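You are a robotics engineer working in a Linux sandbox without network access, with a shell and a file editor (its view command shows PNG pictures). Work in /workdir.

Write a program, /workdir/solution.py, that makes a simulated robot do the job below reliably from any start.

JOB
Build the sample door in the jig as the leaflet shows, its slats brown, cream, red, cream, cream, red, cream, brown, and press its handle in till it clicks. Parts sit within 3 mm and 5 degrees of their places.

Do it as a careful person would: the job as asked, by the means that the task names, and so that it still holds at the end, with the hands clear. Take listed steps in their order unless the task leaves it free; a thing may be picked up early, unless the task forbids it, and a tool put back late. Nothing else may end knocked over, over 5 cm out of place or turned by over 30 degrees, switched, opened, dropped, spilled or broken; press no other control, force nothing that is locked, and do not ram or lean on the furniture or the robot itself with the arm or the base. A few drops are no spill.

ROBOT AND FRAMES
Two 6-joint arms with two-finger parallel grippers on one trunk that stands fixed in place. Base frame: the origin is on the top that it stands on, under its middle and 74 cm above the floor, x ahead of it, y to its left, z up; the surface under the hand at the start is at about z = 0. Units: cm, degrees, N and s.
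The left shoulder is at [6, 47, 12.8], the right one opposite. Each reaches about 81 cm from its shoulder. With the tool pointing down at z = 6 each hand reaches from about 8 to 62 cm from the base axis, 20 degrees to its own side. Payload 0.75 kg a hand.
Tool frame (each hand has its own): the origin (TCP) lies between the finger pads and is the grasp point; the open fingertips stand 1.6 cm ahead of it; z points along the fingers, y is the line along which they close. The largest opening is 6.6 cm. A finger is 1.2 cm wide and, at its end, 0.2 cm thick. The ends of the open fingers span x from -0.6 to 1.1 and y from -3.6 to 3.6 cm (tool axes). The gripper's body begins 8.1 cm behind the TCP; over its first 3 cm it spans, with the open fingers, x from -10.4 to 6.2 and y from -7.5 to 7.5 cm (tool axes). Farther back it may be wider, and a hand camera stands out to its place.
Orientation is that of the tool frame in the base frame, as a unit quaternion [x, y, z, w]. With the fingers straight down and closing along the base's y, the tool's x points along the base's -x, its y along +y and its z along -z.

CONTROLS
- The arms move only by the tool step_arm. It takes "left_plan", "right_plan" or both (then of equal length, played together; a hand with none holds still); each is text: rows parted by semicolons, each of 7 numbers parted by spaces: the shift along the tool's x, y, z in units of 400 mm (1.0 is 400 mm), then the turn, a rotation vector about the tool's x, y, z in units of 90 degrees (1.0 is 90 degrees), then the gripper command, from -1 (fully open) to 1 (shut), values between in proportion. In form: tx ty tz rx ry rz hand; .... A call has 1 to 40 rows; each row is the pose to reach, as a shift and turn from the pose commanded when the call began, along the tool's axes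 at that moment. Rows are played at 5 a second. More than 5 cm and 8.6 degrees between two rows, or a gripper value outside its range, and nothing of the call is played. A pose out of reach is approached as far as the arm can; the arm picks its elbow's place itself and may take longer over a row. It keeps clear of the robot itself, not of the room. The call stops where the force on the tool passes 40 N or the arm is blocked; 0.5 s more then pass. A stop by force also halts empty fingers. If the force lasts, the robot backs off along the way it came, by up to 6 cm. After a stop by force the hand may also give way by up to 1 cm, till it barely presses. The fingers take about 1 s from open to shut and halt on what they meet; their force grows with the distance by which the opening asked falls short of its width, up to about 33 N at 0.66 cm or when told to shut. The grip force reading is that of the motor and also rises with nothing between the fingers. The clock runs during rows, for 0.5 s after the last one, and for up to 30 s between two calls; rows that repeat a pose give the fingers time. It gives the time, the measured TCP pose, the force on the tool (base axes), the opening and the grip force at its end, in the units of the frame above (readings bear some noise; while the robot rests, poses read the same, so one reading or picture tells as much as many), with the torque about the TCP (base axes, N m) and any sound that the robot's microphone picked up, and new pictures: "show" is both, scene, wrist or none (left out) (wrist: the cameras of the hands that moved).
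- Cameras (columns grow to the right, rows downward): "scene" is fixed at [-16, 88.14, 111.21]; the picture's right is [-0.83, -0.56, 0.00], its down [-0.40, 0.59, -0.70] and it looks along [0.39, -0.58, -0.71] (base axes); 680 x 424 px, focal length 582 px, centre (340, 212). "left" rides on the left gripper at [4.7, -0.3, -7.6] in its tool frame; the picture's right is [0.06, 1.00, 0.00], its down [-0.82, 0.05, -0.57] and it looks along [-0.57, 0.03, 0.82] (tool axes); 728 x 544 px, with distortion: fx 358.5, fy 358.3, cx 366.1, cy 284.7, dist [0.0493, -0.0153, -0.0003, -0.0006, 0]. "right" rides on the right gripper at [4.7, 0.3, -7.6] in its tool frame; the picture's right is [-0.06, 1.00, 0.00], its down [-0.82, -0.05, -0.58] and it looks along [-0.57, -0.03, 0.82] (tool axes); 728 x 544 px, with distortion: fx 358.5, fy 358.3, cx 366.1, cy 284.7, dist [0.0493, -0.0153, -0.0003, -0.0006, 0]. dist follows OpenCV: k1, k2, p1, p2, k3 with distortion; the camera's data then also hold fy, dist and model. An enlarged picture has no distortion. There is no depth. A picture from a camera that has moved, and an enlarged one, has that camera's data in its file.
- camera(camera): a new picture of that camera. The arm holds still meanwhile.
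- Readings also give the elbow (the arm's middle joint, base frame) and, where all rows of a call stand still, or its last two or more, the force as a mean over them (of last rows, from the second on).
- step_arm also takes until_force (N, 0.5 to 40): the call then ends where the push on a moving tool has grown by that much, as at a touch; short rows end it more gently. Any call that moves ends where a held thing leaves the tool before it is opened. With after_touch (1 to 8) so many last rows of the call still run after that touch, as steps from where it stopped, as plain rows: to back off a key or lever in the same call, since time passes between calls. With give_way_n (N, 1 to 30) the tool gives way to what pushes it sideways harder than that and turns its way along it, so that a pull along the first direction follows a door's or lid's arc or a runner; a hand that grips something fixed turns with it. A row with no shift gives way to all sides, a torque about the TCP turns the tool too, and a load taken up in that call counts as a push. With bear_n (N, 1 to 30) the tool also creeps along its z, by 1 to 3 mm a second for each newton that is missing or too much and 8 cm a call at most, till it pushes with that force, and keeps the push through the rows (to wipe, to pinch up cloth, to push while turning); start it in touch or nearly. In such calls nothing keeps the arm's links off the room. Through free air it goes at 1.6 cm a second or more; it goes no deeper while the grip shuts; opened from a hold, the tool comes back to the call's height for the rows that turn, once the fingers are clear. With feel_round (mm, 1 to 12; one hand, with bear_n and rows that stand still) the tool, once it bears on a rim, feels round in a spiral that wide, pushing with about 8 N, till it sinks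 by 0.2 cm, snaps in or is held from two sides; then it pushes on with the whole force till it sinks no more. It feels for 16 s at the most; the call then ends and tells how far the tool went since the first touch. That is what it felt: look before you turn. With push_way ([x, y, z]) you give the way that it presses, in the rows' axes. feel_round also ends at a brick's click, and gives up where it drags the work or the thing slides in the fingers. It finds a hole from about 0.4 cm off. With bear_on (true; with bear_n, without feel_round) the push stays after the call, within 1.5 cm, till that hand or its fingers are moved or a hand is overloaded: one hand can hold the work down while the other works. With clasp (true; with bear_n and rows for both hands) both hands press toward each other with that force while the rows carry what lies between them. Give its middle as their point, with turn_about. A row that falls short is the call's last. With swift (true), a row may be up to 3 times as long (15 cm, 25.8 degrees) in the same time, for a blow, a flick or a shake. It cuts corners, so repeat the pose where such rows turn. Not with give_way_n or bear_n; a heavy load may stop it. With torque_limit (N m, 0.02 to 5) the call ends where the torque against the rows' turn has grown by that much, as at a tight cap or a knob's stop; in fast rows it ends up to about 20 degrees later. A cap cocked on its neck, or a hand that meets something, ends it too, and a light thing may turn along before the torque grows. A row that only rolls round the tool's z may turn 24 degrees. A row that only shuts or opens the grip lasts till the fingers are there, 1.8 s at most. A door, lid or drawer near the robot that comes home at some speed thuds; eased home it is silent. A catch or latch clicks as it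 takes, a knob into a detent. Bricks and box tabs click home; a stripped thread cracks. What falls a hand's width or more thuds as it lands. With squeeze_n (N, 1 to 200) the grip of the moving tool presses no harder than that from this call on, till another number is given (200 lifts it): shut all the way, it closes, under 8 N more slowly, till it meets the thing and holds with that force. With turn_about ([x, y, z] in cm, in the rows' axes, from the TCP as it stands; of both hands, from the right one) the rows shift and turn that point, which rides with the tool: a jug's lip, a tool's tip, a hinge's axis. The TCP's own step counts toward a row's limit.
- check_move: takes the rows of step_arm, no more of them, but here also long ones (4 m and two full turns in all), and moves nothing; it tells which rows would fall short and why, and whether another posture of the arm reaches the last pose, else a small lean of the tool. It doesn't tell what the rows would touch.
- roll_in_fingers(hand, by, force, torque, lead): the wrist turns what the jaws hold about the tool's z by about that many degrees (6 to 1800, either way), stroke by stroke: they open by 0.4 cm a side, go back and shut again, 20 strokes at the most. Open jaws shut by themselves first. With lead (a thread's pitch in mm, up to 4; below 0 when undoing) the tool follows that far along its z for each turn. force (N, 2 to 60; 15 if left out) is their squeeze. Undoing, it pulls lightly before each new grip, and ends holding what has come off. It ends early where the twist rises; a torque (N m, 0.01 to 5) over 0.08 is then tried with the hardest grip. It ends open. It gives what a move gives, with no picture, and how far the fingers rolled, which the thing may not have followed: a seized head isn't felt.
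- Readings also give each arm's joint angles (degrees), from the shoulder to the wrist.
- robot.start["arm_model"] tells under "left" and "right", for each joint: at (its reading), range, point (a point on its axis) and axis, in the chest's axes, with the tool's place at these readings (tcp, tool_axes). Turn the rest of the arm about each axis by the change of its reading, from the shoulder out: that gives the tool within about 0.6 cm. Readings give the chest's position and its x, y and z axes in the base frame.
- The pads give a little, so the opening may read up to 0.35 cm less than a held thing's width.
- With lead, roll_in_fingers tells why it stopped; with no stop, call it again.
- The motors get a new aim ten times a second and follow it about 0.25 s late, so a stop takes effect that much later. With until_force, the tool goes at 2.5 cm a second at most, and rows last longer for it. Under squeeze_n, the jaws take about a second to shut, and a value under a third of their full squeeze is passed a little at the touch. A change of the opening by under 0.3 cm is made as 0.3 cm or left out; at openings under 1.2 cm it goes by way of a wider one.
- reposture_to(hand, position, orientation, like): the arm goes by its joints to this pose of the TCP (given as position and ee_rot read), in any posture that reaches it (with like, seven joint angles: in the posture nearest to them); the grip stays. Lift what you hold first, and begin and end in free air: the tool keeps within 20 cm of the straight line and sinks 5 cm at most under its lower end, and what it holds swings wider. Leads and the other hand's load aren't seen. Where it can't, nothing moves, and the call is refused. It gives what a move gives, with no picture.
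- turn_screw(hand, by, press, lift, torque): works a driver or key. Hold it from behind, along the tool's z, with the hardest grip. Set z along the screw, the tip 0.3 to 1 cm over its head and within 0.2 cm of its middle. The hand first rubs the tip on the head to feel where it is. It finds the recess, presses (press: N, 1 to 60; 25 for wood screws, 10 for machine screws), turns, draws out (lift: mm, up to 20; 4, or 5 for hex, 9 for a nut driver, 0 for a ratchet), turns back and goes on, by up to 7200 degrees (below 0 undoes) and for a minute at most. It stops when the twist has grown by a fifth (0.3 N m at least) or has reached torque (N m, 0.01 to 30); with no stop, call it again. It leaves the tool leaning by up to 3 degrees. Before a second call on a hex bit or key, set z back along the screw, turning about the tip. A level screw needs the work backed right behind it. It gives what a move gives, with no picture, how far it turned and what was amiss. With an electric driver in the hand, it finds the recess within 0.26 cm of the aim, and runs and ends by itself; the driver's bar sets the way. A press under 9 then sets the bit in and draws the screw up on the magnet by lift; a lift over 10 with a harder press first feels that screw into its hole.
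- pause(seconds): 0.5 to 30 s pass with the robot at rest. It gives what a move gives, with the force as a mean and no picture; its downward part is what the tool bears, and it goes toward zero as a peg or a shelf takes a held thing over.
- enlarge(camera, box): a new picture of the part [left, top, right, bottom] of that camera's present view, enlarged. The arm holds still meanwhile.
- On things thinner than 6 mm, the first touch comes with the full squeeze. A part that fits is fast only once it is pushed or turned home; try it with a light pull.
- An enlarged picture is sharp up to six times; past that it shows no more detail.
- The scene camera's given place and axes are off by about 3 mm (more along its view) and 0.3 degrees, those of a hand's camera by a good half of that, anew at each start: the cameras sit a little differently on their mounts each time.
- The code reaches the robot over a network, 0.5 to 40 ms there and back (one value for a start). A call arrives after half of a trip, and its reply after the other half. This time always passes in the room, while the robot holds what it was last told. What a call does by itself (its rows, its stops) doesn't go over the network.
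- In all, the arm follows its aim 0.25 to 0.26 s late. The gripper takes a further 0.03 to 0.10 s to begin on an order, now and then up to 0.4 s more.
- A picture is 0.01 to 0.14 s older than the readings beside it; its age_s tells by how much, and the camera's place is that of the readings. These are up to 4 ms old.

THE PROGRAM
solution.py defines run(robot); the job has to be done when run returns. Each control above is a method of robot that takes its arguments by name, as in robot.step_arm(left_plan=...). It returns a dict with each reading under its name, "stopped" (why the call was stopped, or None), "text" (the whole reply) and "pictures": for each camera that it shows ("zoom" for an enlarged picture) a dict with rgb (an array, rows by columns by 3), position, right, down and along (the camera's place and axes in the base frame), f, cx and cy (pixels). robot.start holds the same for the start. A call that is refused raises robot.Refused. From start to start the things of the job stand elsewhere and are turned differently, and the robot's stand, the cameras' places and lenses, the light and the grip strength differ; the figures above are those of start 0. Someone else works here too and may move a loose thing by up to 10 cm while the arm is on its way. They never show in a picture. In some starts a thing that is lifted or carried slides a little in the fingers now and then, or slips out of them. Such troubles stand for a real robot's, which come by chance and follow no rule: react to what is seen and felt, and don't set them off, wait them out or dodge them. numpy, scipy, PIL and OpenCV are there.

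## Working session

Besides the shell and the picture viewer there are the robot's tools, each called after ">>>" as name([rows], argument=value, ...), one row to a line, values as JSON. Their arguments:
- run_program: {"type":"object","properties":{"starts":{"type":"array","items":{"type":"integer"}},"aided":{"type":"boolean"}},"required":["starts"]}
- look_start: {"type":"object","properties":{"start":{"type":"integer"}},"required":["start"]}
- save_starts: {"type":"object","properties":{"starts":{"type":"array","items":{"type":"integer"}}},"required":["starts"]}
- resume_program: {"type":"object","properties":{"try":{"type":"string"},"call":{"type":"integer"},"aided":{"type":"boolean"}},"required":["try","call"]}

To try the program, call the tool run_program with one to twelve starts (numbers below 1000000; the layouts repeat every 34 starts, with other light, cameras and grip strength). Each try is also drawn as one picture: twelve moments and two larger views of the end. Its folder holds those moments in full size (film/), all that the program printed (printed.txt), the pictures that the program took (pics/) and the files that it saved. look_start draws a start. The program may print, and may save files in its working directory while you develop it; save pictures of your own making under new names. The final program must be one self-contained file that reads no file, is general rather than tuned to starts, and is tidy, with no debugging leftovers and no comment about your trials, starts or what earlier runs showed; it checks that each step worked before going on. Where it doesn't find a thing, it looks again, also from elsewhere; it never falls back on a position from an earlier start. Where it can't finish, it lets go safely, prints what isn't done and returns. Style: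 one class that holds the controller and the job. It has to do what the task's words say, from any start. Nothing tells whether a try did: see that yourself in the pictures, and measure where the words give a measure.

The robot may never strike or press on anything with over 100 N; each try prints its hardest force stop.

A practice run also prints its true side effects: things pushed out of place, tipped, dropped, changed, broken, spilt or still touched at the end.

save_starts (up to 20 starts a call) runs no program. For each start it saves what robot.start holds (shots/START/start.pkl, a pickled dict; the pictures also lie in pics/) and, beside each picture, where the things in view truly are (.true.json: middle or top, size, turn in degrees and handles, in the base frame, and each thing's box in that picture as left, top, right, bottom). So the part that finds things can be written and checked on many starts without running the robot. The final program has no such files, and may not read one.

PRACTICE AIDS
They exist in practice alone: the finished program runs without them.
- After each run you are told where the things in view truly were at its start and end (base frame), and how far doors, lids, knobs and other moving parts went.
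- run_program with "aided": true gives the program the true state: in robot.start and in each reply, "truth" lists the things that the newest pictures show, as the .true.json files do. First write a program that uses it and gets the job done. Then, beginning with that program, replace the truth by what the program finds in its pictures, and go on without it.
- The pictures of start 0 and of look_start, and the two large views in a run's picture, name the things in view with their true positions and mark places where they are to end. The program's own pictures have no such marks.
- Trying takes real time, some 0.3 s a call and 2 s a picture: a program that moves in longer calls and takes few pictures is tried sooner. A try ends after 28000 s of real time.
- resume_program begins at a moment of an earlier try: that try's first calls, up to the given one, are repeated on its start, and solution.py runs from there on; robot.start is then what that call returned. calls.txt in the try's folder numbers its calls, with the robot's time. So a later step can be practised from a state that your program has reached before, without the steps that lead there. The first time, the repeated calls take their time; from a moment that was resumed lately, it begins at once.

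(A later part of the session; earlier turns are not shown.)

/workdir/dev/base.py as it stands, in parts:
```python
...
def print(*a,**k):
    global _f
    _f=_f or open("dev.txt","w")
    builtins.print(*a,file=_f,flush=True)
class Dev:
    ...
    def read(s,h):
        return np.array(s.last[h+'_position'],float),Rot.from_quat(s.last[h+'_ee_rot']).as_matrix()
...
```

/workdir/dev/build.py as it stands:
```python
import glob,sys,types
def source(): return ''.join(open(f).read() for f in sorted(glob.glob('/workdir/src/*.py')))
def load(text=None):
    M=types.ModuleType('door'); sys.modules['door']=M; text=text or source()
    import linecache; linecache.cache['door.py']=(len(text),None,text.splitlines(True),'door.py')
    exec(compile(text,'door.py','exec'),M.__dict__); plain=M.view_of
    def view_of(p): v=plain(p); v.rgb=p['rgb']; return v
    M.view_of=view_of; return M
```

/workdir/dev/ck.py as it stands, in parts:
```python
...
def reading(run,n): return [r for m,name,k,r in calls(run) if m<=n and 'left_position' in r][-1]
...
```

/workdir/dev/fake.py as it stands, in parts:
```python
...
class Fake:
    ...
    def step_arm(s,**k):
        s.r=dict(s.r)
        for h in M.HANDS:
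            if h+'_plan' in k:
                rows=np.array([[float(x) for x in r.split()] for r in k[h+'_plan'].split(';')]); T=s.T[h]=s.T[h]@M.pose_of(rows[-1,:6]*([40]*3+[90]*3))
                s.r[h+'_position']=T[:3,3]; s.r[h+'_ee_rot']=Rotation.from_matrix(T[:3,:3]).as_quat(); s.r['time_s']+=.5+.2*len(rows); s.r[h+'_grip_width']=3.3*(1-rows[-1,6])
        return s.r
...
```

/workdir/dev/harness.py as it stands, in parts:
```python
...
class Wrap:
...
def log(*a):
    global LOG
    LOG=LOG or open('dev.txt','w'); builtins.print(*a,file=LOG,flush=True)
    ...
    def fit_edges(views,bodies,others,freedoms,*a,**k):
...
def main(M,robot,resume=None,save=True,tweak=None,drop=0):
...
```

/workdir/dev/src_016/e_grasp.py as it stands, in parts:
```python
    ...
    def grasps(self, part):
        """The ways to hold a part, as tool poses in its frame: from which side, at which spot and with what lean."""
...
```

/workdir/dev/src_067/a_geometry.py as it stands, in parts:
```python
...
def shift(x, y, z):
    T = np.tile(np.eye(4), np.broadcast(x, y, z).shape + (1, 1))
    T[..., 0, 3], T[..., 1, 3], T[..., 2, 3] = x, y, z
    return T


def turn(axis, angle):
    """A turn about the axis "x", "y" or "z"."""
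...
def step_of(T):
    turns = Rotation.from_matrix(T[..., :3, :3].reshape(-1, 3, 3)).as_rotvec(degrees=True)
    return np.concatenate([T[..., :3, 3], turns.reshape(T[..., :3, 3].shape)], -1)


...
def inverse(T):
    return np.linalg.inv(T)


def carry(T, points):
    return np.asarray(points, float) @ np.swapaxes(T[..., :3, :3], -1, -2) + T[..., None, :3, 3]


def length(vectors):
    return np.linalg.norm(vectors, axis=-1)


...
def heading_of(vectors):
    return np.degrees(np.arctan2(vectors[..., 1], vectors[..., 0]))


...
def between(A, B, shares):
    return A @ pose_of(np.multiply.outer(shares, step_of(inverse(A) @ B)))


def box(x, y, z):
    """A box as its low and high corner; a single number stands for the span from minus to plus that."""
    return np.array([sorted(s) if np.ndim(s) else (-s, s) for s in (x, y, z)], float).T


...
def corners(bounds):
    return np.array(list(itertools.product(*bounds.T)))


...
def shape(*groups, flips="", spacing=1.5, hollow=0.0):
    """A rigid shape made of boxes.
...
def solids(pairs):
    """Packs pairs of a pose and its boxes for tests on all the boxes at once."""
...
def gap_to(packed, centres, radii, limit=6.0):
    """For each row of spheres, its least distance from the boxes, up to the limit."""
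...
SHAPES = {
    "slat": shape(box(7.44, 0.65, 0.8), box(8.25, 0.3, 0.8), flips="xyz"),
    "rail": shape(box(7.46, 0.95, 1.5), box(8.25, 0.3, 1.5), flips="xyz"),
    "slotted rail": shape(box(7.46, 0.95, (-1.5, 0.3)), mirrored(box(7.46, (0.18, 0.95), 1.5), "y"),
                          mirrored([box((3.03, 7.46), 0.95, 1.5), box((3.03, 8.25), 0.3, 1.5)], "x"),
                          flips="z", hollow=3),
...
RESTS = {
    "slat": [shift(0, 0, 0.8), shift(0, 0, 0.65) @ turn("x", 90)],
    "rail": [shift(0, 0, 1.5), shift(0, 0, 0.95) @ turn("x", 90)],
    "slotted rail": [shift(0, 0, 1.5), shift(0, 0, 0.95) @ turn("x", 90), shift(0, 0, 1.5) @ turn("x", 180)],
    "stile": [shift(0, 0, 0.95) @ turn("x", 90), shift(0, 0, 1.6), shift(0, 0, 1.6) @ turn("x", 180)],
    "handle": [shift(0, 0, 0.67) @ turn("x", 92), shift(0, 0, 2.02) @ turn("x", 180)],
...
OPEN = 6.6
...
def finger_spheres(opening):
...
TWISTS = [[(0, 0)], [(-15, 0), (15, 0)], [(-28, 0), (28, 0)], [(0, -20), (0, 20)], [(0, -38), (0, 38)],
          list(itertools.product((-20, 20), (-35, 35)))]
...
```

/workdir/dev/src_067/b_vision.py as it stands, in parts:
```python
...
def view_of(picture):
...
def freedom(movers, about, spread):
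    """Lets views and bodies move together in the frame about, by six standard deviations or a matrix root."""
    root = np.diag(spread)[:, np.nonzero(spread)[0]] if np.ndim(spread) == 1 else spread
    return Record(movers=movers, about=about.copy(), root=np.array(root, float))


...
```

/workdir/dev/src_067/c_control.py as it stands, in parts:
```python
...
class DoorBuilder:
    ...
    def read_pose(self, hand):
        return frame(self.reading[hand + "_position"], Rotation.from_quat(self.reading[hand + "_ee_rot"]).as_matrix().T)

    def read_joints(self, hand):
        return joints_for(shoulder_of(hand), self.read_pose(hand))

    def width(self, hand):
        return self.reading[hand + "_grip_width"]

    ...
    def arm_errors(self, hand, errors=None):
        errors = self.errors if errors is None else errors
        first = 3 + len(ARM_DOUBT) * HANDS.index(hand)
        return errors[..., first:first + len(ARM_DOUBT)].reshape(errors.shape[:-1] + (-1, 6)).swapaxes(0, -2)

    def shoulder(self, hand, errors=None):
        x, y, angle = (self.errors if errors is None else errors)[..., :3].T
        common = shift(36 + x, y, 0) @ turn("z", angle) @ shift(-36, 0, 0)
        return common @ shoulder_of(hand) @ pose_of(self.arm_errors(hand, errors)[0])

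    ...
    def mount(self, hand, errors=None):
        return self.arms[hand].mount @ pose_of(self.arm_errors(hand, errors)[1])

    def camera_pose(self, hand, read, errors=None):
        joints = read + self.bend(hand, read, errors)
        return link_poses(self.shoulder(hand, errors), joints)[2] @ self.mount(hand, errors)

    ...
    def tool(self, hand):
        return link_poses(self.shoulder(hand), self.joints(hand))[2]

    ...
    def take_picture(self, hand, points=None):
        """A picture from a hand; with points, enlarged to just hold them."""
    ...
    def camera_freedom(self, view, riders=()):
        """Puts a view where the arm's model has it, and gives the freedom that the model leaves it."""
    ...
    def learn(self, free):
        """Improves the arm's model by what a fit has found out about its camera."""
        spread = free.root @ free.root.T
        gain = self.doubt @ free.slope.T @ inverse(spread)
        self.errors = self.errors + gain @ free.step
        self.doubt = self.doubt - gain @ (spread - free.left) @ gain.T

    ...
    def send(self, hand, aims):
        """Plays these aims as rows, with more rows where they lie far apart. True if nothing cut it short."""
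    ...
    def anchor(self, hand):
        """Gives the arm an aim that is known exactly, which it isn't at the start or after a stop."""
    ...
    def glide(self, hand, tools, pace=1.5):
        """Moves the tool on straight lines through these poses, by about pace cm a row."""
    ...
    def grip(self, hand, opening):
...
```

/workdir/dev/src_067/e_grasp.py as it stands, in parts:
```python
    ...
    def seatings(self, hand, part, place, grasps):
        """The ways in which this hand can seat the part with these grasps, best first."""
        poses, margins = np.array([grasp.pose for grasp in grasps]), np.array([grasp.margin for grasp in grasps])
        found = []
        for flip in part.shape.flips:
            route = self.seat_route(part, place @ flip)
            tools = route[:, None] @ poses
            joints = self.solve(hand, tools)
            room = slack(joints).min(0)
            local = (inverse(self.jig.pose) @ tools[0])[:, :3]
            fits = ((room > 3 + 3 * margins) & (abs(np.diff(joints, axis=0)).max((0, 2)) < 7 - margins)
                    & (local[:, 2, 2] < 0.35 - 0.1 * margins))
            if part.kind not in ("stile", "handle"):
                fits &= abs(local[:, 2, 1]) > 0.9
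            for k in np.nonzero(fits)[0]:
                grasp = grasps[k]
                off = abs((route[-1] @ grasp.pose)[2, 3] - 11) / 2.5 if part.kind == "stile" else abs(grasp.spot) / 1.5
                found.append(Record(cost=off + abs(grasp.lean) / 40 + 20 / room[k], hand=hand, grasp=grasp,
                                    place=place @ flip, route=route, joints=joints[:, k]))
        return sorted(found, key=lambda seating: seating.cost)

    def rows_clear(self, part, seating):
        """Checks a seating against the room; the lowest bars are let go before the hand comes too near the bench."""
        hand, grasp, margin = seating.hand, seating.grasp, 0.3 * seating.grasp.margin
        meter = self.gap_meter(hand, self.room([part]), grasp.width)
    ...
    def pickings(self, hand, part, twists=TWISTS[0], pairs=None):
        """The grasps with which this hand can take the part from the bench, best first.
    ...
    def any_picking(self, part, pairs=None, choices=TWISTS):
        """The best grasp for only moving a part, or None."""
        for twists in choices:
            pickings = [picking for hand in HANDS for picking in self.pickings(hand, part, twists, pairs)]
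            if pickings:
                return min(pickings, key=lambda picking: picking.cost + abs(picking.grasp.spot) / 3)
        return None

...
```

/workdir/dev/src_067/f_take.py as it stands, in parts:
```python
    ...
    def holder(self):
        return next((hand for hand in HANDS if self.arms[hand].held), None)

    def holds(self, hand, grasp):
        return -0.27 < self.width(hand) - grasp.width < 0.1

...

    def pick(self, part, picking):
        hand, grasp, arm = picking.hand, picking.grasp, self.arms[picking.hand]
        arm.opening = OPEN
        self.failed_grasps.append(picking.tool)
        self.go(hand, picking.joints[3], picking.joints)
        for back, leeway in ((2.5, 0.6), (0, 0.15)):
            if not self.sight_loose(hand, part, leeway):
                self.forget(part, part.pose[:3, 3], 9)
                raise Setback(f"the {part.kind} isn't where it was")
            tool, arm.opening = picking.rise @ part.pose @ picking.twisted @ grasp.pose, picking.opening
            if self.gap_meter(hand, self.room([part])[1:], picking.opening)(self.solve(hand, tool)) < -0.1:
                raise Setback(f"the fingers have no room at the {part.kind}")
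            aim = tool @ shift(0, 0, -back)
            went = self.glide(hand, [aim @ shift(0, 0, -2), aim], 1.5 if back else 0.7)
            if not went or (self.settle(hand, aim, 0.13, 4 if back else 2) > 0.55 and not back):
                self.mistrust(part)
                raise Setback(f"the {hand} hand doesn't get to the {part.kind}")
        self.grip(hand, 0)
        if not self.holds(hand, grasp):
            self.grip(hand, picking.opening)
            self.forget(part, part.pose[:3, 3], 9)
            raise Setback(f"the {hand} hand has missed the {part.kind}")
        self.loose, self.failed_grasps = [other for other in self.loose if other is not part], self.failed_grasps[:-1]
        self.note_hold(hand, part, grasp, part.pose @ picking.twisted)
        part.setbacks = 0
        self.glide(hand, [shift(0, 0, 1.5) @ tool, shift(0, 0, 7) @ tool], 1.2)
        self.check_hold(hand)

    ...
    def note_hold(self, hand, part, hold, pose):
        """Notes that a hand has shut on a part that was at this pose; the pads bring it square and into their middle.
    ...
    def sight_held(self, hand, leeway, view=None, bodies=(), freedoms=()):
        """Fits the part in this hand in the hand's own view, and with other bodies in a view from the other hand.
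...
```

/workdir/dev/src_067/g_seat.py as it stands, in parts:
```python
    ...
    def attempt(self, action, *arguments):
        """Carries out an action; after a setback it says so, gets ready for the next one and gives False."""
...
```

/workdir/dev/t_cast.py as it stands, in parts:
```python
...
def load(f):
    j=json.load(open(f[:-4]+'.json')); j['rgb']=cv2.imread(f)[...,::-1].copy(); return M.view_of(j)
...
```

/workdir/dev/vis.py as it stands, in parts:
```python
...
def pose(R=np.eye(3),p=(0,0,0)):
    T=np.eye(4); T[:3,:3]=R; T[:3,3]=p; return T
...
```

```bash
cd /workdir/dev && cat > t_173.py <<'EOF'
from harness import *
import fake,glob,json,cv2
M=fake.M; globals().update({k:v for k,v in M.__dict__.items() if k[0]!='_'})
run='/workdir/runs/068_start173/pics/'
files=sorted((int(os.path.basename(f).split('_')[0]),f) for f in glob.glob(run+'*.png'))
class R(fake.Fake):
    def camera(s,camera): return dict(pictures={camera:s.pic,'zoom':s.pic})
rb=R(173); d=DoorBuilder(rb); d.reading=dict(rb.start)
def view(n,width=6.6):
    f=dict(files)[n]; j=json.load(open(f[:-4]+'.json')); j['rgb']=cv2.imread(f)[...,::-1].copy(); rb.pic=j
    h='left' if 'left' in f else 'right'; T=view_of(j).pose@inverse(d.arms[h].mount)
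    d.reading[h+'_position']=T[:3,3]; d.reading[h+'_ee_rot']=Rotation.from_matrix(T[:3,:3]).as_quat(); d.reading[h+'_grip_width']=width
    return d.take_picture(h)
d.jig=Record(kind='jig',shape=SHAPES['jig'],pose=shift(36,-10.5,0)@turn('z',90))
for n,f in files:
    if n==0 or n>99 or 'scene' in f: continue
    v=view(n); free=d.camera_freedom(v); fit_edges([v],[d.jig],[],[free]); good=d.jig.shown>50 and d.jig.found>.75
    if good: d.learn(free)
    print(n,v.hand,'shown %d found %.2f'%(d.jig.shown,d.jig.found),free.step,'LEARN' if good else '')
from_shoulder=inverse(d.shoulder('right'))@d.jig.pose; d.errors[:3]=0; d.jig.pose=d.shoulder('right')@from_shoulder
print(d.jig.pose[:3,3]); print(d.arm_errors('right'))
pickle.dump((d.errors,d.doubt,d.jig.pose),open('/tmp/173.pkl','wb'))
zs=[n for n,f in files if 'zoom' in f and n<400]
for n in zs:
    v=view(n,3 if n in (104,121,138,156,176,194) else 6.6); best=None
    for x,y,a in [(12.6,-27.8,-7),(12.4,-28.8,-10)]:
      for flip in (0,180):
        seen=Record(shape=SHAPES['handle'],pose=shift(x,y,0)@turn('z',a+flip)@RESTS['handle'][0])
        free=d.camera_freedom(v); ly=freedom([seen],shift(*seen.pose[:3,3]),[.6,.6,.4,1,1,4])
        fit_edges([v],[seen],[],[free,ly]); P=d.camera_pose('right',v.read)@inverse(v.pose)@seen.pose
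        if best is None or seen.found>best[0]: best=(seen.found,seen.shown,P[:3,3],P[2,:3],heading_of(P[:3,0]))
    print(n,'tool',d.tool('right')[:3,3],d.tool('right')[:3,2],'found %.2f/%d'%best[:2],*best[2:4],'%.0f'%best[4])
EOF
timeout 200 python t_173.py; grep -n -B1 -A12 "^RESTS\|^TWISTS\|^def above_bench\|^def grasps_for" ../src/a_geometry.py
```

```text
3 left shown 170 found 0.89 [-0.03 -0.75 -0.89  3.52  0.99 -3.06] LEARN
7 right shown 162 found 0.93 [ 0.42  0.62  0.21 -0.56 -0.71  0.31] LEARN
9 right shown 168 found 0.99 [ 0.13 -0.03 -0.05  0.18 -0.07  0.09] LEARN
11 right shown 116 found 0.84 [ 0.12 -0.08 -0.13  0.07  0.1  -0.05] LEARN
14 right shown 146 found 0.97 [ 0.01  0.    0.09  0.08 -0.09  0.15] LEARN
17 right shown 109 found 0.89 [ 0.23 -0.17 -0.07 -0.13  0.13  0.01] LEARN
19 right shown 101 found 0.86 [-0.04 -0.01  0.05 -0.03  0.07 -0.11] LEARN
21 left shown 167 found 0.92 [-0.17  0.17  0.15  0.18  0.08 -0.19] LEARN
24 left shown 125 found 0.85 [ 0.01  0.04  0.06  0.24  0.02 -0.06] LEARN
26 left shown 146 found 0.92 [-0.07  0.06  0.16  0.16 -0.06 -0.16] LEARN
30 left shown 118 found 0.86 [-0.15  0.17  0.15  0.11 -0.05  0.03] LEARN
34 left shown 97 found 0.90 [-0.04 -0.01  0.19 -0.54 -0.27 -0.07] LEARN
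38 left shown 0 found 0.00 [0. 0. 0. 0. 0. 0.] 
41 right shown 0 found 0.00 [0. 0. 0. 0. 0. 0.] 
43 left shown 0 found 0.00 [0. 0. 0. 0. 0. 0.] 
46 left shown 106 found 0.78 [-0.01 -0.19 -0.02 -0.09 -0.05 -0.05] LEARN
48 right shown 0 found 0.00 [0. 0. 0. 0. 0. 0.] 
51 left shown 0 found 0.00 [0. 0. 0. 0. 0. 0.] 
53 left shown 0 found 0.00 [0. 0. 0. 0. 0. 0.] 
56 left shown 20 found 0.90 [-0.1  -0.04  0.08 -0.01 -0.05 -0.03] 
59 left shown 85 found 0.82 [-0.03 -0.06  0.05 -0.03 -0.05  0.15] LEARN
62 left shown 0 found 0.00 [0. 0. 0. 0. 0. 0.] 
64 left shown 0 found 0.00 [0. 0. 0. 0. 0. 0.] 
67 left shown 0 found 0.00 [0. 0. 0. 0. 0. 0.] 
69 left shown 0 found 0.00 [0. 0. 0. 0. 0. 0.] 
72 left shown 0 found 0.00 [0. 0. 0. 0. 0. 0.] 
74 left shown 0 found 0.00 [0. 0. 0. 0. 0. 0.] 
77 right shown 0 found 0.00 [0. 0. 0. 0. 0. 0.] 
79 right shown 1 found 1.00 [ 0.01  0.05  0.01 -0.09  0.04  0.02] 
82 left shown 105 found 0.76 [ 0.08 -0.14 -0.05 -0.07 -0.07  0.03] LEARN
84 right shown 26 found 1.00 [ 0.   -0.02 -0.07 -0.03 -0.09 -0.16] 
87 right shown 104 found 0.89 [ 0.16  0.   -0.06 -0.03  0.15  0.05] LEARN
89 right shown 36 found 0.89 [ 0.05 -0.03 -0.06 -0.02  0.23  0.06] 
92 right shown 18 found 1.00 [-0.04  0.08 -0.03  0.05  0.06 -0.05] 
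94 right shown 55 found 0.89 [-0.01  0.07  0.12  0.1   0.21 -0.09] LEARN
97 right shown 75 found 0.95 [ 0.01 -0.    0.09 -0.09 -0.06 -0.07] LEARN
99 right shown 0 found 0.00 [0. 0. 0. 0. 0. 0.] 
[ 35.91 -10.58  -0.  ]
[[ 0.01 -0.05  0.06  0.08 -0.07 -0.01]
 [ 0.23  0.15 -0.02 -0.04  0.03 -0.01]
 [-0.66 -0.22  0.64 -0.03  0.66  0.3 ]
 [ 0.    0.   -0.02 -0.06 -0.06 -0.02]
 [ 0.06  0.04  0.02  0.02 -0.01  0.09]
 [ 0.01 -0.01 -0.04 -0.02  0.07 -0.03]]
102 tool [ 14.04 -26.73  10.71] [-0.04 -0.26 -0.97] found 0.95/79 [ 12.28 -27.64   0.63] [-0.    1.   -0.06] -8
104 tool [ 13.88 -28.36   4.41] [-0.04 -0.26 -0.97] found 0.95/55 [ 12.24 -27.69   0.56] [ 0.01  1.   -0.04] -8
119 tool [ 12.68 -27.14  10.88] [-0.04 -0.26 -0.96] found 0.96/98 [ 12.22 -27.99   0.67] [-0.01  1.   -0.07] -9
121 tool [ 12.64 -28.95   4.48] [-0.05 -0.25 -0.97] found 0.93/68 [ 12.18 -27.99   0.51] [-0.    1.   -0.03] -9
136 tool [ 13.01 -27.02  10.51] [-0.05 -0.26 -0.96] found 0.92/99 [ 12.22 -28.09   0.66] [-0.01  1.   -0.04] -10
138 tool [ 12.68 -28.83   4.41] [-0.04 -0.25 -0.97] found 0.73/63 [ 12.18 -28.12   0.68] [-0.01  1.   -0.02] 171
154 tool [ 14.46 -27.75  10.8 ] [-0.25 -0.22 -0.94] found 0.84/99 [ 12.08 -28.34   0.4 ] [-0.02  1.   -0.04] -9
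156 tool [ 12.81 -29.07   4.5 ] [-0.26 -0.22 -0.94] found 0.86/73 [ 12.08 -28.32   0.52] [-0.02  1.   -0.04] -9
171 tool [ 15.87 -27.92  10.46] [-0.25 -0.21 -0.94] found 0.92/79 [ 12.18 -28.41   0.6 ] [-0.01  1.   -0.06] -10
176 tool [ 13.99 -29.27   4.19] [-0.26 -0.21 -0.94] found 0.91/54 [ 12.16 -28.43   0.68] [-0.01  1.   -0.06] -10
190 tool [ 15.64 -28.12  10.39] [-0.25 -0.21 -0.94] found 0.91/86 [ 12.14 -28.45   0.61] [-0.    1.   -0.06] -11
194 tool [ 13.93 -29.39   4.32] [-0.25 -0.2  -0.95] found 0.93/54 [ 12.17 -28.47   0.68] [-0.01  1.   -0.07] -11
210 tool [ 19.4  -30.46   8.79] [-0.64  0.02 -0.77] found 0.91/95 [ 12.08 -28.52   0.58] [ 0.    1.   -0.04] -11
213 tool [ 15.29 -30.     3.72] [-0.64  0.03 -0.77] found 0.97/92 [ 12.05 -28.48   0.54] [-0.02  1.   -0.04] -11
225 tool [  4.52 -27.8    8.71] [ 0.6  -0.23 -0.77] found 0.88/95 [ 12.25 -28.61   0.49] [-0.    1.   -0.02] -11
228 tool [  8.37 -29.08   3.43] [ 0.61 -0.22 -0.76] found 0.83/88 [ 12.1  -28.71   0.74] [-0.01  1.   -0.04] -11
240 tool [ 17.6  -30.15   8.53] [-0.64  0.03 -0.77] found 0.95/95 [ 12.09 -28.58   0.59] [ 0.    1.   -0.04] -11
243 tool [ 13.34 -29.82   3.72] [-0.64  0.02 -0.77] found 0.98/86 [ 12.1  -28.51   0.62] [-0.01  1.   -0.01] -11
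255 tool [ 16.12 -32.51  10.35] [-0.33  0.22 -0.92] found 1.00/84 [ 12.11 -28.5    0.64] [ 0.    1.   -0.02] -11
258 tool [ 14.06 -30.81   4.53] [-0.32  0.22 -0.92] found 0.99/77 [ 12.08 -28.51   0.64] [-0.    1.   -0.02] -11
272 tool [ 19.54 -30.3    8.76] [-0.64  0.02 -0.77] found 0.90/92 [ 12.08 -28.53   0.61] [ 0.    1.   -0.05] -11
275 tool [ 15.32 -30.08   3.87] [-0.64  0.03 -0.77] found 0.95/92 [ 12.07 -28.55   0.64] [-0.01  1.   -0.07] -11
287 tool [  4.39 -27.58   8.65] [ 0.59 -0.23 -0.77] found 0.91/96 [ 12.31 -28.59   0.36] [ 0.02  1.   -0.03] -11
290 tool [  8.46 -29.09   3.7 ] [ 0.6  -0.22 -0.77] found 0.91/88 [ 12.2  -28.59   0.47] [ 0.03  1.   -0.04] -11
302 tool [  4.3  -27.69   8.7 ] [ 0.6  -0.23 -0.77] found 0.89/95 [ 12.16 -28.65   0.63] [-0.02  1.   -0.02] -11
305 tool [  8.36 -29.07   3.58] [ 0.6  -0.22 -0.77] found 0.85/88 [ 12.14 -28.68   0.64] [ 0.    1.   -0.05] -11
317 tool [ 16.24 -32.4   10.3 ] [-0.33  0.22 -0.92] found 0.98/84 [ 12.14 -28.5    0.64] [ 0.01  1.   -0.02] -11
320 tool [ 14.15 -30.79   4.48] [-0.32  0.22 -0.92] found 0.99/77 [ 12.13 -28.5    0.66] [ 0.    1.   -0.02] -11
331 tool [ 17.45 -29.99   8.7 ] [-0.64  0.03 -0.77] found 0.98/101 [ 12.06 -28.54   0.51] [-0.    1.   -0.05] -11
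334 tool [ 13.43 -29.72   3.73] [-0.64  0.02 -0.77] found 1.00/87 [ 12.09 -28.49   0.54] [-0.02  1.   -0.04] -11
346 tool [  4.54 -27.64   8.64] [ 0.6  -0.23 -0.77] found 0.91/96 [ 12.28 -28.61   0.4 ] [ 0.02  1.   -0.04] -11
351 tool [  8.28 -29.04   3.69] [ 0.6  -0.22 -0.77] found 0.91/88 [ 12.19 -28.59   0.5 ] [ 0.02  1.   -0.03] -11
364 tool [ 16.15 -32.44  10.33] [-0.33  0.22 -0.92] found 1.00/84 [ 12.13 -28.48   0.64] [ 0.    1.   -0.02] -11
368 tool [ 14.13 -30.86   4.45] [-0.33  0.22 -0.92] found 0.99/77 [ 12.11 -28.52   0.63] [-0.    1.   -0.02] -11
380 tool [  4.38 -27.74   8.69] [ 0.6  -0.23 -0.76] found 0.90/96 [ 12.18 -28.66   0.58] [ 0.    1.   -0.05] -11
385 tool [  8.4  -29.03   3.65] [ 0.6  -0.23 -0.77] found 0.90/88 [ 12.2  -28.61   0.52] [ 0.02  1.   -0.03] -11
397 tool [ 15.66 -28.17  10.44] [-0.25 -0.21 -0.94] found 0.93/88 [ 12.15 -28.56   0.63] [-0.    1.   -0.06] -11
399 tool [ 13.98 -29.47   4.38] [-0.26 -0.21 -0.94] found 0.81/77 [ 12.13 -28.54   0.7 ] [-0.01  1.   -0.07] -12
233-# How each thing may lie on the bench; the parts come in the first way and may fall into the others.
234:RESTS = {
235-    "slat": [shift(0, 0, 0.8), shift(0, 0, 0.65) @ turn("x", 90)],
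236-    "rail": [shift(0, 0, 1.5), shift(0, 0, 0.95) @ turn("x", 90)],
237-    "slotted rail": [shift(0, 0, 1.5), shift(0, 0, 0.95) @ turn("x", 90), shift(0, 0, 1.5) @ turn("x", 180)],
238-    "stile": [shift(0, 0, 0.95) @ turn("x", 90), shift(0, 0, 1.6), shift(0, 0, 1.6) @ turn("x", 180)],
239-    "handle": [shift(0, 0, 0.67) @ turn("x", 92), shift(0, 0, 2.02) @ turn("x", 180)],
240-    "stand": [np.eye(4)],
241-    "jig": [np.eye(4)],
242-    "leaflet": [turn("x", -27)],
243-}
244-# How a fallen part may rest on other things: by how much its lower end is raised, and its tilt.
245-POSTURES = ((0, 0), (0, 6), (0, 13), (0, 22), (1.3, 0), (3, 0), (1.3, 10))
246-SLATS = ("brown", "cream", "red", "cream", "cream", "red", "cream", "brown")
--
384-# The roll and skew of the hand against a part that it picks up, in the order in which they are tried.
385:TWISTS = [[(0, 0)], [(-15, 0), (15, 0)], [(-28, 0), (28, 0)], [(0, -20), (0, 20)], [(0, -38), (0, 38)],
386-          list(itertools.product((-20, 20), (-35, 35)))]
387-# How a part may have slid and pivoted between the pads, and by how much less a fit that starts from there counts.
388-SLIPS = ([(0, 0, 0), (0, 0, 0.04)] + [(slide, 0, 0.1) for slide in (2, -2, 4, -4)]
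389-         + [(slide, side * pivot, 0.13 if slide or pivot > 50 else 0.1)
390-            for slide in (0, 2, -2) for pivot in range(12, 100, 12) for side in (1, -1)])
391-
392-
393:def above_bench(tools):
394-    """Whether a hand in these poses stays above the bench."""
395-    body, tips = (carry(tools, points)[..., 2].min(-1) for points in (HAND_CORNERS, corners(finger_boxes(0)[0])))
396-    return (body > 1.2) & (tips > -0.15)
397-
398-
399-@cache
400:def grasps_for(kind):
401-    """The ways to hold a part, as tool poses in its frame: from which side, at which spot and with what lean.
402-
403-    The handle is held by its bar or, from its underside, by its plate. Plans made with these keep a margin, since
404-    a part never comes to lie in the hand quite as planned.
405-    """
406-    grasps, handle = [], kind == "handle"
407-    half, middle = SHAPES[kind].half, np.eye(4)
408-    packed, hand = solids([(np.eye(4), SHAPES[kind].bounds)]), ARM_SPHERES[2]
409-    for side in range(4):
410-        spots = range(-8, 9, 2) if kind == "stile" else (-5, -4, -3, -1, 0, 1, 3, 4, 5)
411-        if handle:
412-            half, middle = ((4, 0.69, 1), shift(0, 0, -0.9)) if side == 2 else ((4.2, 0.6, 0.6), shift(0, 0, 1.45))
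```

```bash
cd /workdir && sed -n 80,90p runs/068_start173/calls.txt; sed -n 95,105p runs/068_start173/calls.txt; sed -n 352,366p runs/068_start173/calls.txt; sed -n 406,421p src/a_geometry.py; sed -n 120,201p src/e_grasp.py | grep -n -A14 "def any_picking\|def plan_pick"; grep -n "HANDLE_FOOT =\|\"handle\":" src/a_geometry.py; grep -n -A8 "^def finger_boxes" src/a_geometry.py; cat > solution.py <<'EOF'
import numpy as np
def run(robot):
    show = lambda t, r: print(t, r["right_position"], r["right_force"], r["right_grip_width"], r["right_grip_force"], r.get("stopped"))
    show("start", robot.start)
    show("shut", robot.step_arm(right_plan="0 0 0 0 0 0 1;0 0 0 0 0 0 1"))
    robot.camera(camera="right")
    for k in range(3):
        show("lift", robot.step_arm(right_plan="0 0 -0.015 0 0 0 1;0 0 -0.03 0 0 0 1"))
    robot.camera(camera="right")
EOF
```

```text
80 172.0 s step_arm
81 172.0 s enlarge
82 173.8 s step_arm
83 173.8 s enlarge
84 175.2 s step_arm
85 176.1 s step_arm
86 176.9 s step_arm
87 178.6 s step_arm
88 180.8 s step_arm
89 182.9 s step_arm
90 182.9 s camera
95 199.4 s step_arm
96 199.4 s enlarge
97 201.2 s step_arm
98 201.3 s enlarge
99 202.7 s step_arm
100 203.6 s step_arm
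101 204.3 s step_arm
102 206.1 s step_arm
103 208.2 s step_arm
104 210.4 s step_arm
105 210.4 s camera
352 670.2 s step_arm
353 670.2 s enlarge
354 672.0 s step_arm
355 672.0 s enlarge
356 673.4 s step_arm
357 674.3 s step_arm
358 675.1 s step_arm
359 677.0 s step_arm
360 677.0 s camera
361 680.5 s step_arm
362 680.5 s camera
363 683.9 s step_arm
364 684.8 s step_arm
365 686.3 s step_arm
366 691.6 s step_arm
    grasps, handle = [], kind == "handle"
    half, middle = SHAPES[kind].half, np.eye(4)
    packed, hand = solids([(np.eye(4), SHAPES[kind].bounds)]), ARM_SPHERES[2]
    for side in range(4):
        spots = range(-8, 9, 2) if kind == "stile" else (-5, -4, -3, -1, 0, 1, 3, 4, 5)
        if handle:
            half, middle = ((4, 0.69, 1), shift(0, 0, -0.9)) if side == 2 else ((4.2, 0.6, 0.6), shift(0, 0, 1.45))
            spots = (-1, 0, 1) if side else (-3, 0, 3)
        width, depth = 2 * half[1 + side % 2], min(half[2 - side % 2] - 0.22, 0.75)
        for spot, lean, flip in itertools.product(spots, (-45, -35, -25, -12, 0, 12, 25, 35, 45), (0, 180)):
            pose = (middle @ turn("x", 90 * side) @ shift(spot, 0, -depth) @ turn("y", lean)
                    @ shift(-0.5 * np.sign(lean), 0, 0) @ turn("x", 180) @ turn("z", flip) @ shift(-0.6, 0, -1.6))
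            if gap_to(packed, carry(pose, hand[:, :3]), hand[:, 3]) > 0.3:
                grasps.append(Record(pose=pose, middle=middle, side=side, spot=spot, lean=lean, width=width,
                                     spare=1.1 if handle and side % 2 else 2.3, margin=1))
    return grasps
37:    def plan_pick(self, part, place, twists):
38-        """The best grasp for taking the part: one that can seat it, or one from which the other hand can take it."""
39-        options = []
40-        for hand in HANDS:
41-            pickings = self.pickings(hand, part, twists)
42-            if not pickings:
43-                continue
44-            for seating in self.good_seatings(hand, part, place, [picking.grasp for picking in pickings], 8):
45-                picking = next(picking for picking in pickings if picking.grasp is seating.grasp)
46-                options.append((picking.cost + seating.cost, picking, True))
47-            onward = self.good_seatings(OTHER[hand], part, place, grasps_for(part.kind), 40)
48-            for picking in pickings[:60]:
49-                seating = next((s for s in onward if self.hands_fit(picking.grasp, s.grasp) > 0.9), None)
50-                if seating:
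51-                    options.append((picking.cost + seating.cost + 3 + abs(picking.grasp.spot) / 4, picking, False))
--
57:    def any_picking(self, part, pairs=None, choices=TWISTS):
58-        """The best grasp for only moving a part, or None."""
59-        for twists in choices:
60-            pickings = [picking for hand in HANDS for picking in self.pickings(hand, part, twists, pairs)]
61-            if pickings:
62-                return min(pickings, key=lambda picking: picking.cost + abs(picking.grasp.spot) / 3)
63-        return None
64-
65-    def touching(self, part, point, offsets):
66-        """How shut fingertips best get to a point of a part and through these offsets; the last is only an aim.
67-
68-        This gives the hand, the tool's pose at the point and the joints on the way, or None.
69-        """
70-        across, along, twist = np.mgrid[-80:81:10, -60:61:10, 0:360:90].reshape(3, -1)
71-        tools = (self.door_axes(point) @ turn("x", across) @ turn("y", along) @ turn("x", 180) @ turn("z", twist)
224:    "handle": shape(box(4.2, 0.57, (0.9, 2.02)), box(4.0, 0.69, (-1.14, -0.87)), box(3.0, 0.15, (-2.05, -1.0)),
239:    "handle": [shift(0, 0, 0.67) @ turn("x", 92), shift(0, 0, 2.02) @ turn("x", 180)],
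255:HANDLE_FOOT = np.concatenate([SHAPES["handle"].boxes[1:3], mirrored(box((2.25, 3.3), 0.45, (-0.9, 0.9)), "x")])
268:    "handle": Record(corner=(3, 0.15), depth=0.25, sights=corners(box(4.5, 1, (0, 3))), window=box(7, 1.5, (-2, 5)),
364:def finger_boxes(opening):
365-    """Both tapering fingers and their sliders, as slices."""
366-    slices = [box((0.1 - 0.424 * b, 1.1 + 0.273 * b), (0, min(0.15 + 0.33 * b, 2)), (1.6 - b, 1.6 - a))
367-              for a, b in itertools.pairwise((0, 0.7, 1.5, 2.5, 3.6, 5, 7))] + [box(2.2, (0.5, 2.7), (-8, -5.4))]
368-    return mirrored(np.array(slices) + (0, opening / 2, 0), "y")
369-
370-
371-def finger_spheres(opening):
372-    spheres = []
```

>>> resume_program(try="068_start173", call=86)

```text
start 173: the program ran to its end; ended at 181 s after 6 calls; force stops 0; side effects: sd handle is still touched; picture: runs/072_start173/film.png
truly, at the start (base frame, cm): grooved oak stile middle [47.3, -41.6, 1.0], turned -87.0 degrees; grooved oak stile middle [43.5, -51.4, 1.0], turned -79.0 degrees; plain oak rail middle [24.8, -9.4, 1.5], turned -95.0 degrees; walnut slat middle [42.7, 21.9, 0.8], turned -85.0 degrees; maple slat middle [24.2, 26.0, 0.8], turned -90.0 degrees; cherry slat middle [54.6, -16.4, 0.8], turned -124.0 degrees; maple slat middle [33.6, 24.9, 0.8], turned -96.0 degrees; plain oak rail middle [22.8, -37.9, 1.5], turned 18.0 degrees; maple slat middle [49.1, 16.1, 0.8], turned -81.0 degrees; cherry slat middle [12.3, 8.7, 0.8], turned -106.0 degrees; maple slat middle [19.4, 16.3, 0.8], turned -97.0 degrees; walnut slat middle [32.8, 8.5, 0.8], turned -5.0 degrees; slotted oak rail middle [11.0, -14.7, 1.5], turned -73.0 degrees; leaflet middle [62.6, 25.5, 13.3], turned -90.0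 degrees
truly, at the end (base frame, cm): grooved oak stile middle [47.3, -41.6, 1.0], turned -87.0 degrees; grooved oak stile middle [43.5, -51.4, 1.0], turned -79.0 degrees; plain oak rail middle [24.8, -9.4, 1.5], turned -95.0 degrees; walnut slat middle [42.7, 21.9, 0.8], turned -85.0 degrees; maple slat middle [24.2, 26.0, 0.8], turned -90.0 degrees; cherry slat middle [54.6, -16.4, 0.8], turned -124.0 degrees; maple slat middle [33.6, 24.9, 0.8], turned -96.0 degrees; plain oak rail middle [22.8, -37.9, 1.5], turned 18.0 degrees; maple slat middle [49.1, 16.1, 0.8], turned -81.0 degrees; cherry slat middle [12.3, 8.7, 0.8], turned -106.0 degrees; maple slat middle [19.4, 16.3, 0.8], turned -97.0 degrees; walnut slat middle [32.8, 8.5, 0.8], turned -5.0 degrees; slotted oak rail middle [11.0, -14.7, 1.5], turned -73.0 degrees; brass carrying handle middle [12.5, -27.4, 3.1], turned -8.0 degrees
start [13.64, -28.39, 1.9] [-0.1, 2.2, 7.4] 1.32 28.4 None
shut [13.64, -28.39, 1.9] [0.0, 2.1, 8.0] 1.32 28.0 None
lift [13.56, -28.69, 2.68] [0.1, 0.4, -2.3] 1.14 28.4 None
lift [13.68, -28.48, 3.69] [-1.1, 0.4, -2.6] 1.11 27.6 None
lift [13.68, -28.14, 4.77] [0.3, -0.1, -2.2] 1.11 27.7 None
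```

```bash
cd /workdir && cp dev/solution_067.py solution.py; ls $(ls -d runs/*_start173 | tail -1)/pics
```

```text
110_right.json
110_right.png
114_right.json
114_right.png
```

```bash
cd /workdir && python - <<'EOF'
import cv2,numpy as np
a=cv2.imread('runs/070_start173/pics/216_right.png'); b=cv2.imread('runs/068_start173/pics/213_zoom.png')
cv2.imwrite('/tmp/s2.png',np.hstack([cv2.resize(b,(728,544)),a]))
EOF
cd dev && cat > t_173b.py <<'EOF'
src=open('t_173.py').read(); exec(src[:src.index('for n,f in files:')])
d.errors,d.doubt,d.jig.pose=pickle.load(open('/tmp/173.pkl','rb'))
files.append((999,'/workdir/runs/070_start173/pics/216_right.png'))
for n,w in((213,6.6),(999,6.51)):
    v=view(n,w); seen=Record(shape=SHAPES['handle'],pose=shift(12.08,-28.52,0)@turn('z',-11)@RESTS['handle'][0])
    free=d.camera_freedom(v); ly=freedom([seen],shift(*seen.pose[:3,3]),[.3,.3,.05,.5,.5,2])
    fit_edges([v],[seen],[],[free,ly]); T=v.pose@inverse(d.mount('right'))
    print(n,seen.found,seen.shown,'tool',T[:3,3],'handle',seen.pose[:3,3])
    for k in ([0,2.5] if n==213 else [0]):
        tips=carry(T@shift(0,0,k),[(x,y,1.6) for y in(-3.3,3.3) for x in(0.1,1.1)])
        print(' ahead',k,'tips z',tips[:,2],'in handle frame (along, up, bar-ward)',carry(inverse(seen.pose),tips).round(2).tolist())
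EOF
python t_173b.py
```

```text
213 0.9456521739130435 92.0 tool [ 15.3  -30.     3.74] handle [ 12.07 -28.58   0.67]
 ahead 0 tips z [1.45 2.   3.7  4.24] in handle frame (along, up, bar-ward) [[4.13, 0.98, 3.5], [3.57, 1.55, 4.1], [0.59, 2.95, -1.7], [0.03, 3.52, -1.11]]
 ahead 2.5 tips z [-0.46  0.08  1.78  2.33] in handle frame (along, up, bar-ward) [[2.56, -0.93, 3.86], [2.0, -0.35, 4.45], [-0.99, 1.04, -1.35], [-1.55, 1.62, -0.75]]
999 0.9176470588235294 85.0 tool [ 14.67 -30.04   2.69] handle [ 12.08 -28.48   0.67]
 ahead 0 tips z [0.4  0.94 2.61 3.15] in handle frame (along, up, bar-ward) [[3.48, -0.18, 3.84], [2.9, 0.37, 4.43], [0.09, 1.9, -1.42], [-0.49, 2.46, -0.83]]
```

```bash
cd /workdir && python - <<'EOF'
p='src/e_grasp.py'; s=open(p).read()
old='''            grasp = grasps[k]
            if skews[k]:
                sweep = between(part.pose, part.pose @ twisted[k], (0.5, 1))
                if gap_to(packed, carry(sweep, body[:, :3]), body[:, 3]).min() < 0:
                    continue
            openings = [OPEN] if skews[k] else grasp.width + np.array([1.1] if rolls[k] else [1.1, grasp.spare])
'''
new='''            grasp = grasps[k]
            openings = grasp.width + np.array([1.1] if rolls[k] else [1.1, grasp.spare])
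            if skews[k]:
                openings = [min(grasp.width + 3.2, OPEN) if rolls[k] else OPEN]
                sweep = between(part.pose, part.pose @ twisted[k], (0.5, 1))
                if (gap_to(packed, carry(sweep, body[:, :3]), body[:, 3]).min() < 0
                        or not straddles(tools[k], openings[0], part)):
                    continue
'''
assert old in s; open(p,'w').write(s.replace(old,new))
p='src/a_geometry.py'; s=open(p).read()
old='''@cache
def grasps_for(kind):'''
new='''def straddles(tool, opening, part):
    """Whether fingers this far open stay off the bench, and off a part that lies between them."""
    tips, spheres = carry(tool, [(x, y * opening / 2, 1.6) for x in (0.1, 1.1) for y in (-1, 1)]), finger_spheres(opening)
    return (tips[:, 2].min() > -0.2
            and gap_to(solids([(part.pose, part.shape.boxes)]), carry(tool, spheres[:, :3]), spheres[:, 3]) > 0)


@cache
def grasps_for(kind):'''
assert old in s; s=s.replace(old,new)
s=s.replace('''    tips, spheres = carry(tool, [(x, y * opening / 2, 1.6) for x in (0.1, 1.1) for y in (-1, 1)]), finger_spheres(opening)
    return (tips[:, 2].min() > -0.2
''','''    spheres = finger_spheres(opening)
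    return (carry(tool, corners(box((0.1, 1.1), opening / 2, (1.6, 1.6))))[:, 2].min() > -0.2
''')
open(p,'w').write(s)
p='src/f_take.py'; s=open(p).read()
old='''        self.grip(hand, 0)
        if not self.holds(hand, grasp):
            self.grip(hand, picking.opening)
'''
new='''        self.grip(hand, 0)
        canted = 0.1 <= self.width(hand) - grasp.width < 0.1 + picking.rise[2, 3]
        if canted:
            self.glide(hand, [shift(0, 0, 1.2) @ tool], 0.5)
        if not self.holds(hand, grasp):
            if canted:
                self.glide(hand, [tool], 0.5)
            self.grip(hand, picking.opening)
'''
assert old in s; s=s.replace(old,new)
old='''        self.note_hold(hand, part, grasp, part.pose @ picking.twisted)
'''
new='''        raised = shift(0, 0, (self.tool(hand) - tool)[2, 3] * canted)
        self.note_hold(hand, part, grasp, raised @ part.pose @ picking.twisted)
'''
assert old in s; s=s.replace(old,new)
old='''    def pick(self, part, picking):
'''
new='''    def pick(self, part, picking):
        """Takes a part from the bench. A leaning hand may hold it canted, and so seem too wide, till it is raised."""
'''
assert old in s; s=s.replace(old,new)
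open(p,'w').write(s)
EOF
grep -n -A10 "^def finger_spheres" src/a_geometry.py; cd dev && cat > t_twist.py <<'EOF'
from harness import *
import fake
M=fake.M; globals().update({k:v for k,v in M.__dict__.items() if k[0]!='_'})
d=DoorBuilder(fake.Fake(173)); d.jig=Record(kind='jig',shape=SHAPES['jig'],pose=shift(36,20,0)@turn('z',90))
real=M.straddles
for kind in ('handle','slat','rail','stile'):
    part=Record(kind=kind,shape=SHAPES[kind],pose=shift(30,-30,0)@turn('z',20)@RESTS[kind][0]); d.loose=[part]
    for g,tw in enumerate(TWISTS):
        M.straddles=lambda *a:True; n0=len(d.pickings('right',part,tw)); M.straddles=real
        P=d.pickings('right',part,tw)
        low=[carry(p.tool,[(x,y*p.opening/2,1.6) for x in(.1,1.1) for y in(-1,1)])[:,2].min() for p in P]
        print(kind,g,'before',n0,'now',len(P),'lowest open fingertip %.2f'%min(low,default=9))
EOF
python t_twist.py
```

```text
371:def finger_spheres(opening):
372-    spheres = []
373-    for back in (0.2, 0.6, 1.2, 2, 3, 4.2, 5.6, 7, 8.5):
374-        wide = min(back, 6.6)
375-        radius, low, high = min(0.12 + 0.17 * back, 1.3), 0.1 - 0.424 * wide, 1.1 + 0.273 * wide
376-        spheres += [(x, side * (opening / 2 + radius), 1.6 - back, radius * (1 + 0.04 * back))
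377-                    for x in np.linspace(low + radius, high - radius, 3) for side in (-1, 1)]
378-    return np.array(spheres)
379-
380-
381-ARM_SPHERES = [spheres_in(boxes) + (0, 0, 0, 0.3) for boxes in (UPPER_ARM_BOXES[1:], FOREARM_BOXES, HAND_BOXES)]
handle 0 before 17 now 17 lowest open fingertip 0.24
handle 1 before 22 now 22 lowest open fingertip 0.25
handle 2 before 18 now 18 lowest open fingertip 0.28
handle 3 before 0 now 0 lowest open fingertip 9.00
handle 4 before 0 now 0 lowest open fingertip 9.00
handle 5 before 45 now 45 lowest open fingertip -0.10
slat 0 before 63 now 63 lowest open fingertip 0.22
slat 1 before 116 now 116 lowest open fingertip 0.24
slat 2 before 159 now 159 lowest open fingertip 0.29
slat 3 before 129 now 129 lowest open fingertip 0.22
slat 4 before 199 now 199 lowest open fingertip 0.22
slat 5 before 285 now 278 lowest open fingertip -0.10
rail 0 before 66 now 66 lowest open fingertip 0.75
rail 1 before 120 now 120 lowest open fingertip 0.78
rail 2 before 165 now 165 lowest open fingertip 0.84
rail 3 before 129 now 129 lowest open fingertip 0.75
rail 4 before 202 now 171 lowest open fingertip 0.75
rail 5 before 297 now 270 lowest open fingertip 0.44
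stile 0 before 58 now 58 lowest open fingertip 0.22
stile 1 before 114 now 114 lowest open fingertip 0.24
stile 2 before 154 now 154 lowest open fingertip 0.31
stile 3 before 122 now 122 lowest open fingertip 0.22
stile 4 before 182 now 148 lowest open fingertip 0.22
stile 5 before 277 now 265 lowest open fingertip -0.10
```

```bash
cd /workdir && cat > dev/sol_twist.py <<'EOF'
import sys,glob; sys.path.insert(0,'/workdir/dev')
from harness import *
M=build.load()
def run(robot):
    D=M.DoorBuilder; send=D.send; S={'F':0}
    def snd(s,hand,aims):
        r=send(s,hand,aims); S['F']=max(S['F'],M.length(np.array(s.reading[hand+'_force']))); return r
    D.send=snd
    def tweak(d):
        for h,a in d.arms.items(): a.aim,a.goal,a.adrift=d.read_pose(h),d.read_joints(h),True; d.anchor(h)
    def build(s):
        for kind,g in [('handle',5),('handle',1),('handle',2),('slat',5),('slat',2),('slat',1),('rail',5),('rail',2),('stile',5),('stile',2),('handle',1),('handle',5)]:
            parts=sorted([p for p in s.loose if p.kind==kind],key=lambda p:M.length(abs(p.pose[:2,3])-(6,47)))
            for part in parts:
                picking=s.any_picking(part,None,[M.TWISTS[g]])
                if picking: break
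            else: log('CASE',kind,g,'no picking'); continue
            S['F']=0; log('CASE',kind,g,part.pose[:3,3],picking.hand,'open',picking.opening,'rise %.2f'%picking.rise[2,3])
            ok=s.attempt(s.pick,part,picking); F=S['F']
            if ok:
                was=part.in_hand.copy(); seen=s.sight_held(picking.hand,1.0)
                log('RESULT held width',s.width(picking.hand),'of',picking.grasp.width,'maxF %.0f'%F,'seen',seen is not None,'off',M.step_of(M.inverse(was)@part.in_hand))
                for _ in range(3):
                    if s.holder(): s.attempt(s.put_down,picking.hand)
            else: log('RESULT failed maxF %.0f'%F); s.loose=[p for p in s.loose if p is not part]+[part]
    D.build=build
    main(M,robot,resume=('069_start173',53),save=False,tweak=tweak)
EOF
cp dev/sol_twist.py solution.py
```

```text
(no output)
```

>>> resume_program(try="069_start173", call=53, aided=true)

```text
start 173: the program ran to its end; ended at 320 s after 153 calls; force stops 0; side effects: none; picture: runs/073_start173/film.png
truly, at the start (base frame, cm): grooved oak stile middle [47.3, -41.6, 1.0], turned -87.0 degrees; grooved oak stile middle [43.5, -51.4, 1.0], turned -79.0 degrees; plain oak rail middle [24.8, -9.4, 1.5], turned -95.0 degrees; walnut slat middle [42.7, 21.9, 0.8], turned -85.0 degrees; maple slat middle [24.2, 26.0, 0.8], turned -90.0 degrees; cherry slat middle [54.6, -16.4, 0.8], turned -124.0 degrees; maple slat middle [33.6, 24.9, 0.8], turned -96.0 degrees; plain oak rail middle [22.8, -37.9, 1.5], turned 18.0 degrees; maple slat middle [49.1, 16.1, 0.8], turned -81.0 degrees; cherry slat middle [12.3, 8.7, 0.8], turned -106.0 degrees; maple slat middle [19.4, 16.3, 0.8], turned -97.0 degrees; walnut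 slat middle [32.8, 8.5, 0.8], turned -5.0 degrees; slotted oak rail middle [11.0, -14.7, 1.5], turned -73.0 degrees; leaflet middle [62.6, 25.5, 13.3], turned -90.0 degrees
truly, at the end (base frame, cm): grooved oak stile middle [47.3, -41.6, 1.0], turned -87.0 degrees; grooved oak stile middle [36.7, -55.3, 1.0], turned -78.0 degrees; plain oak rail middle [46.1, -33.8, 1.5], turned 178.0 degrees; walnut slat middle [42.7, 21.9, 0.8], turned -85.0 degrees; maple slat middle [40.5, 41.2, 0.8], turned 126.0 degrees; cherry slat middle [54.6, -16.4, 0.8], turned -124.0 degrees; maple slat middle [33.6, 24.9, 0.8], turned -96.0 degrees; plain oak rail middle [28.2, -42.0, 1.5], turned -78.0 degrees; maple slat middle [49.1, 16.1, 0.8], turned -81.0 degrees; cherry slat middle [12.3, 8.7, 0.8], turned -106.0 degrees; maple slat middle [25.6, 20.0, 0.8], turned 59.0 degrees; walnut slat middle [32.8, 8.5, 0.8], turned -5.0 degrees; slotted oak rail middle [11.0, -14.7, 1.5], turned -73.0 degrees; brass carrying handle middle [18.2, -14.7, 0.7], turned 86.0 degrees; leaflet middle [62.6, 25.5, 13.3], turned -90.0 degrees
Setback with 0 parts in place: the right hand has missed the handle.
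Setback with 0 parts in place: the left hand has missed the slat.
Setback with 0 parts in place: the stile isn't where it was.
Setback with 0 parts in place: the stile isn't where it was.
Setback with 0 parts in place: the right hand has missed the handle.
```

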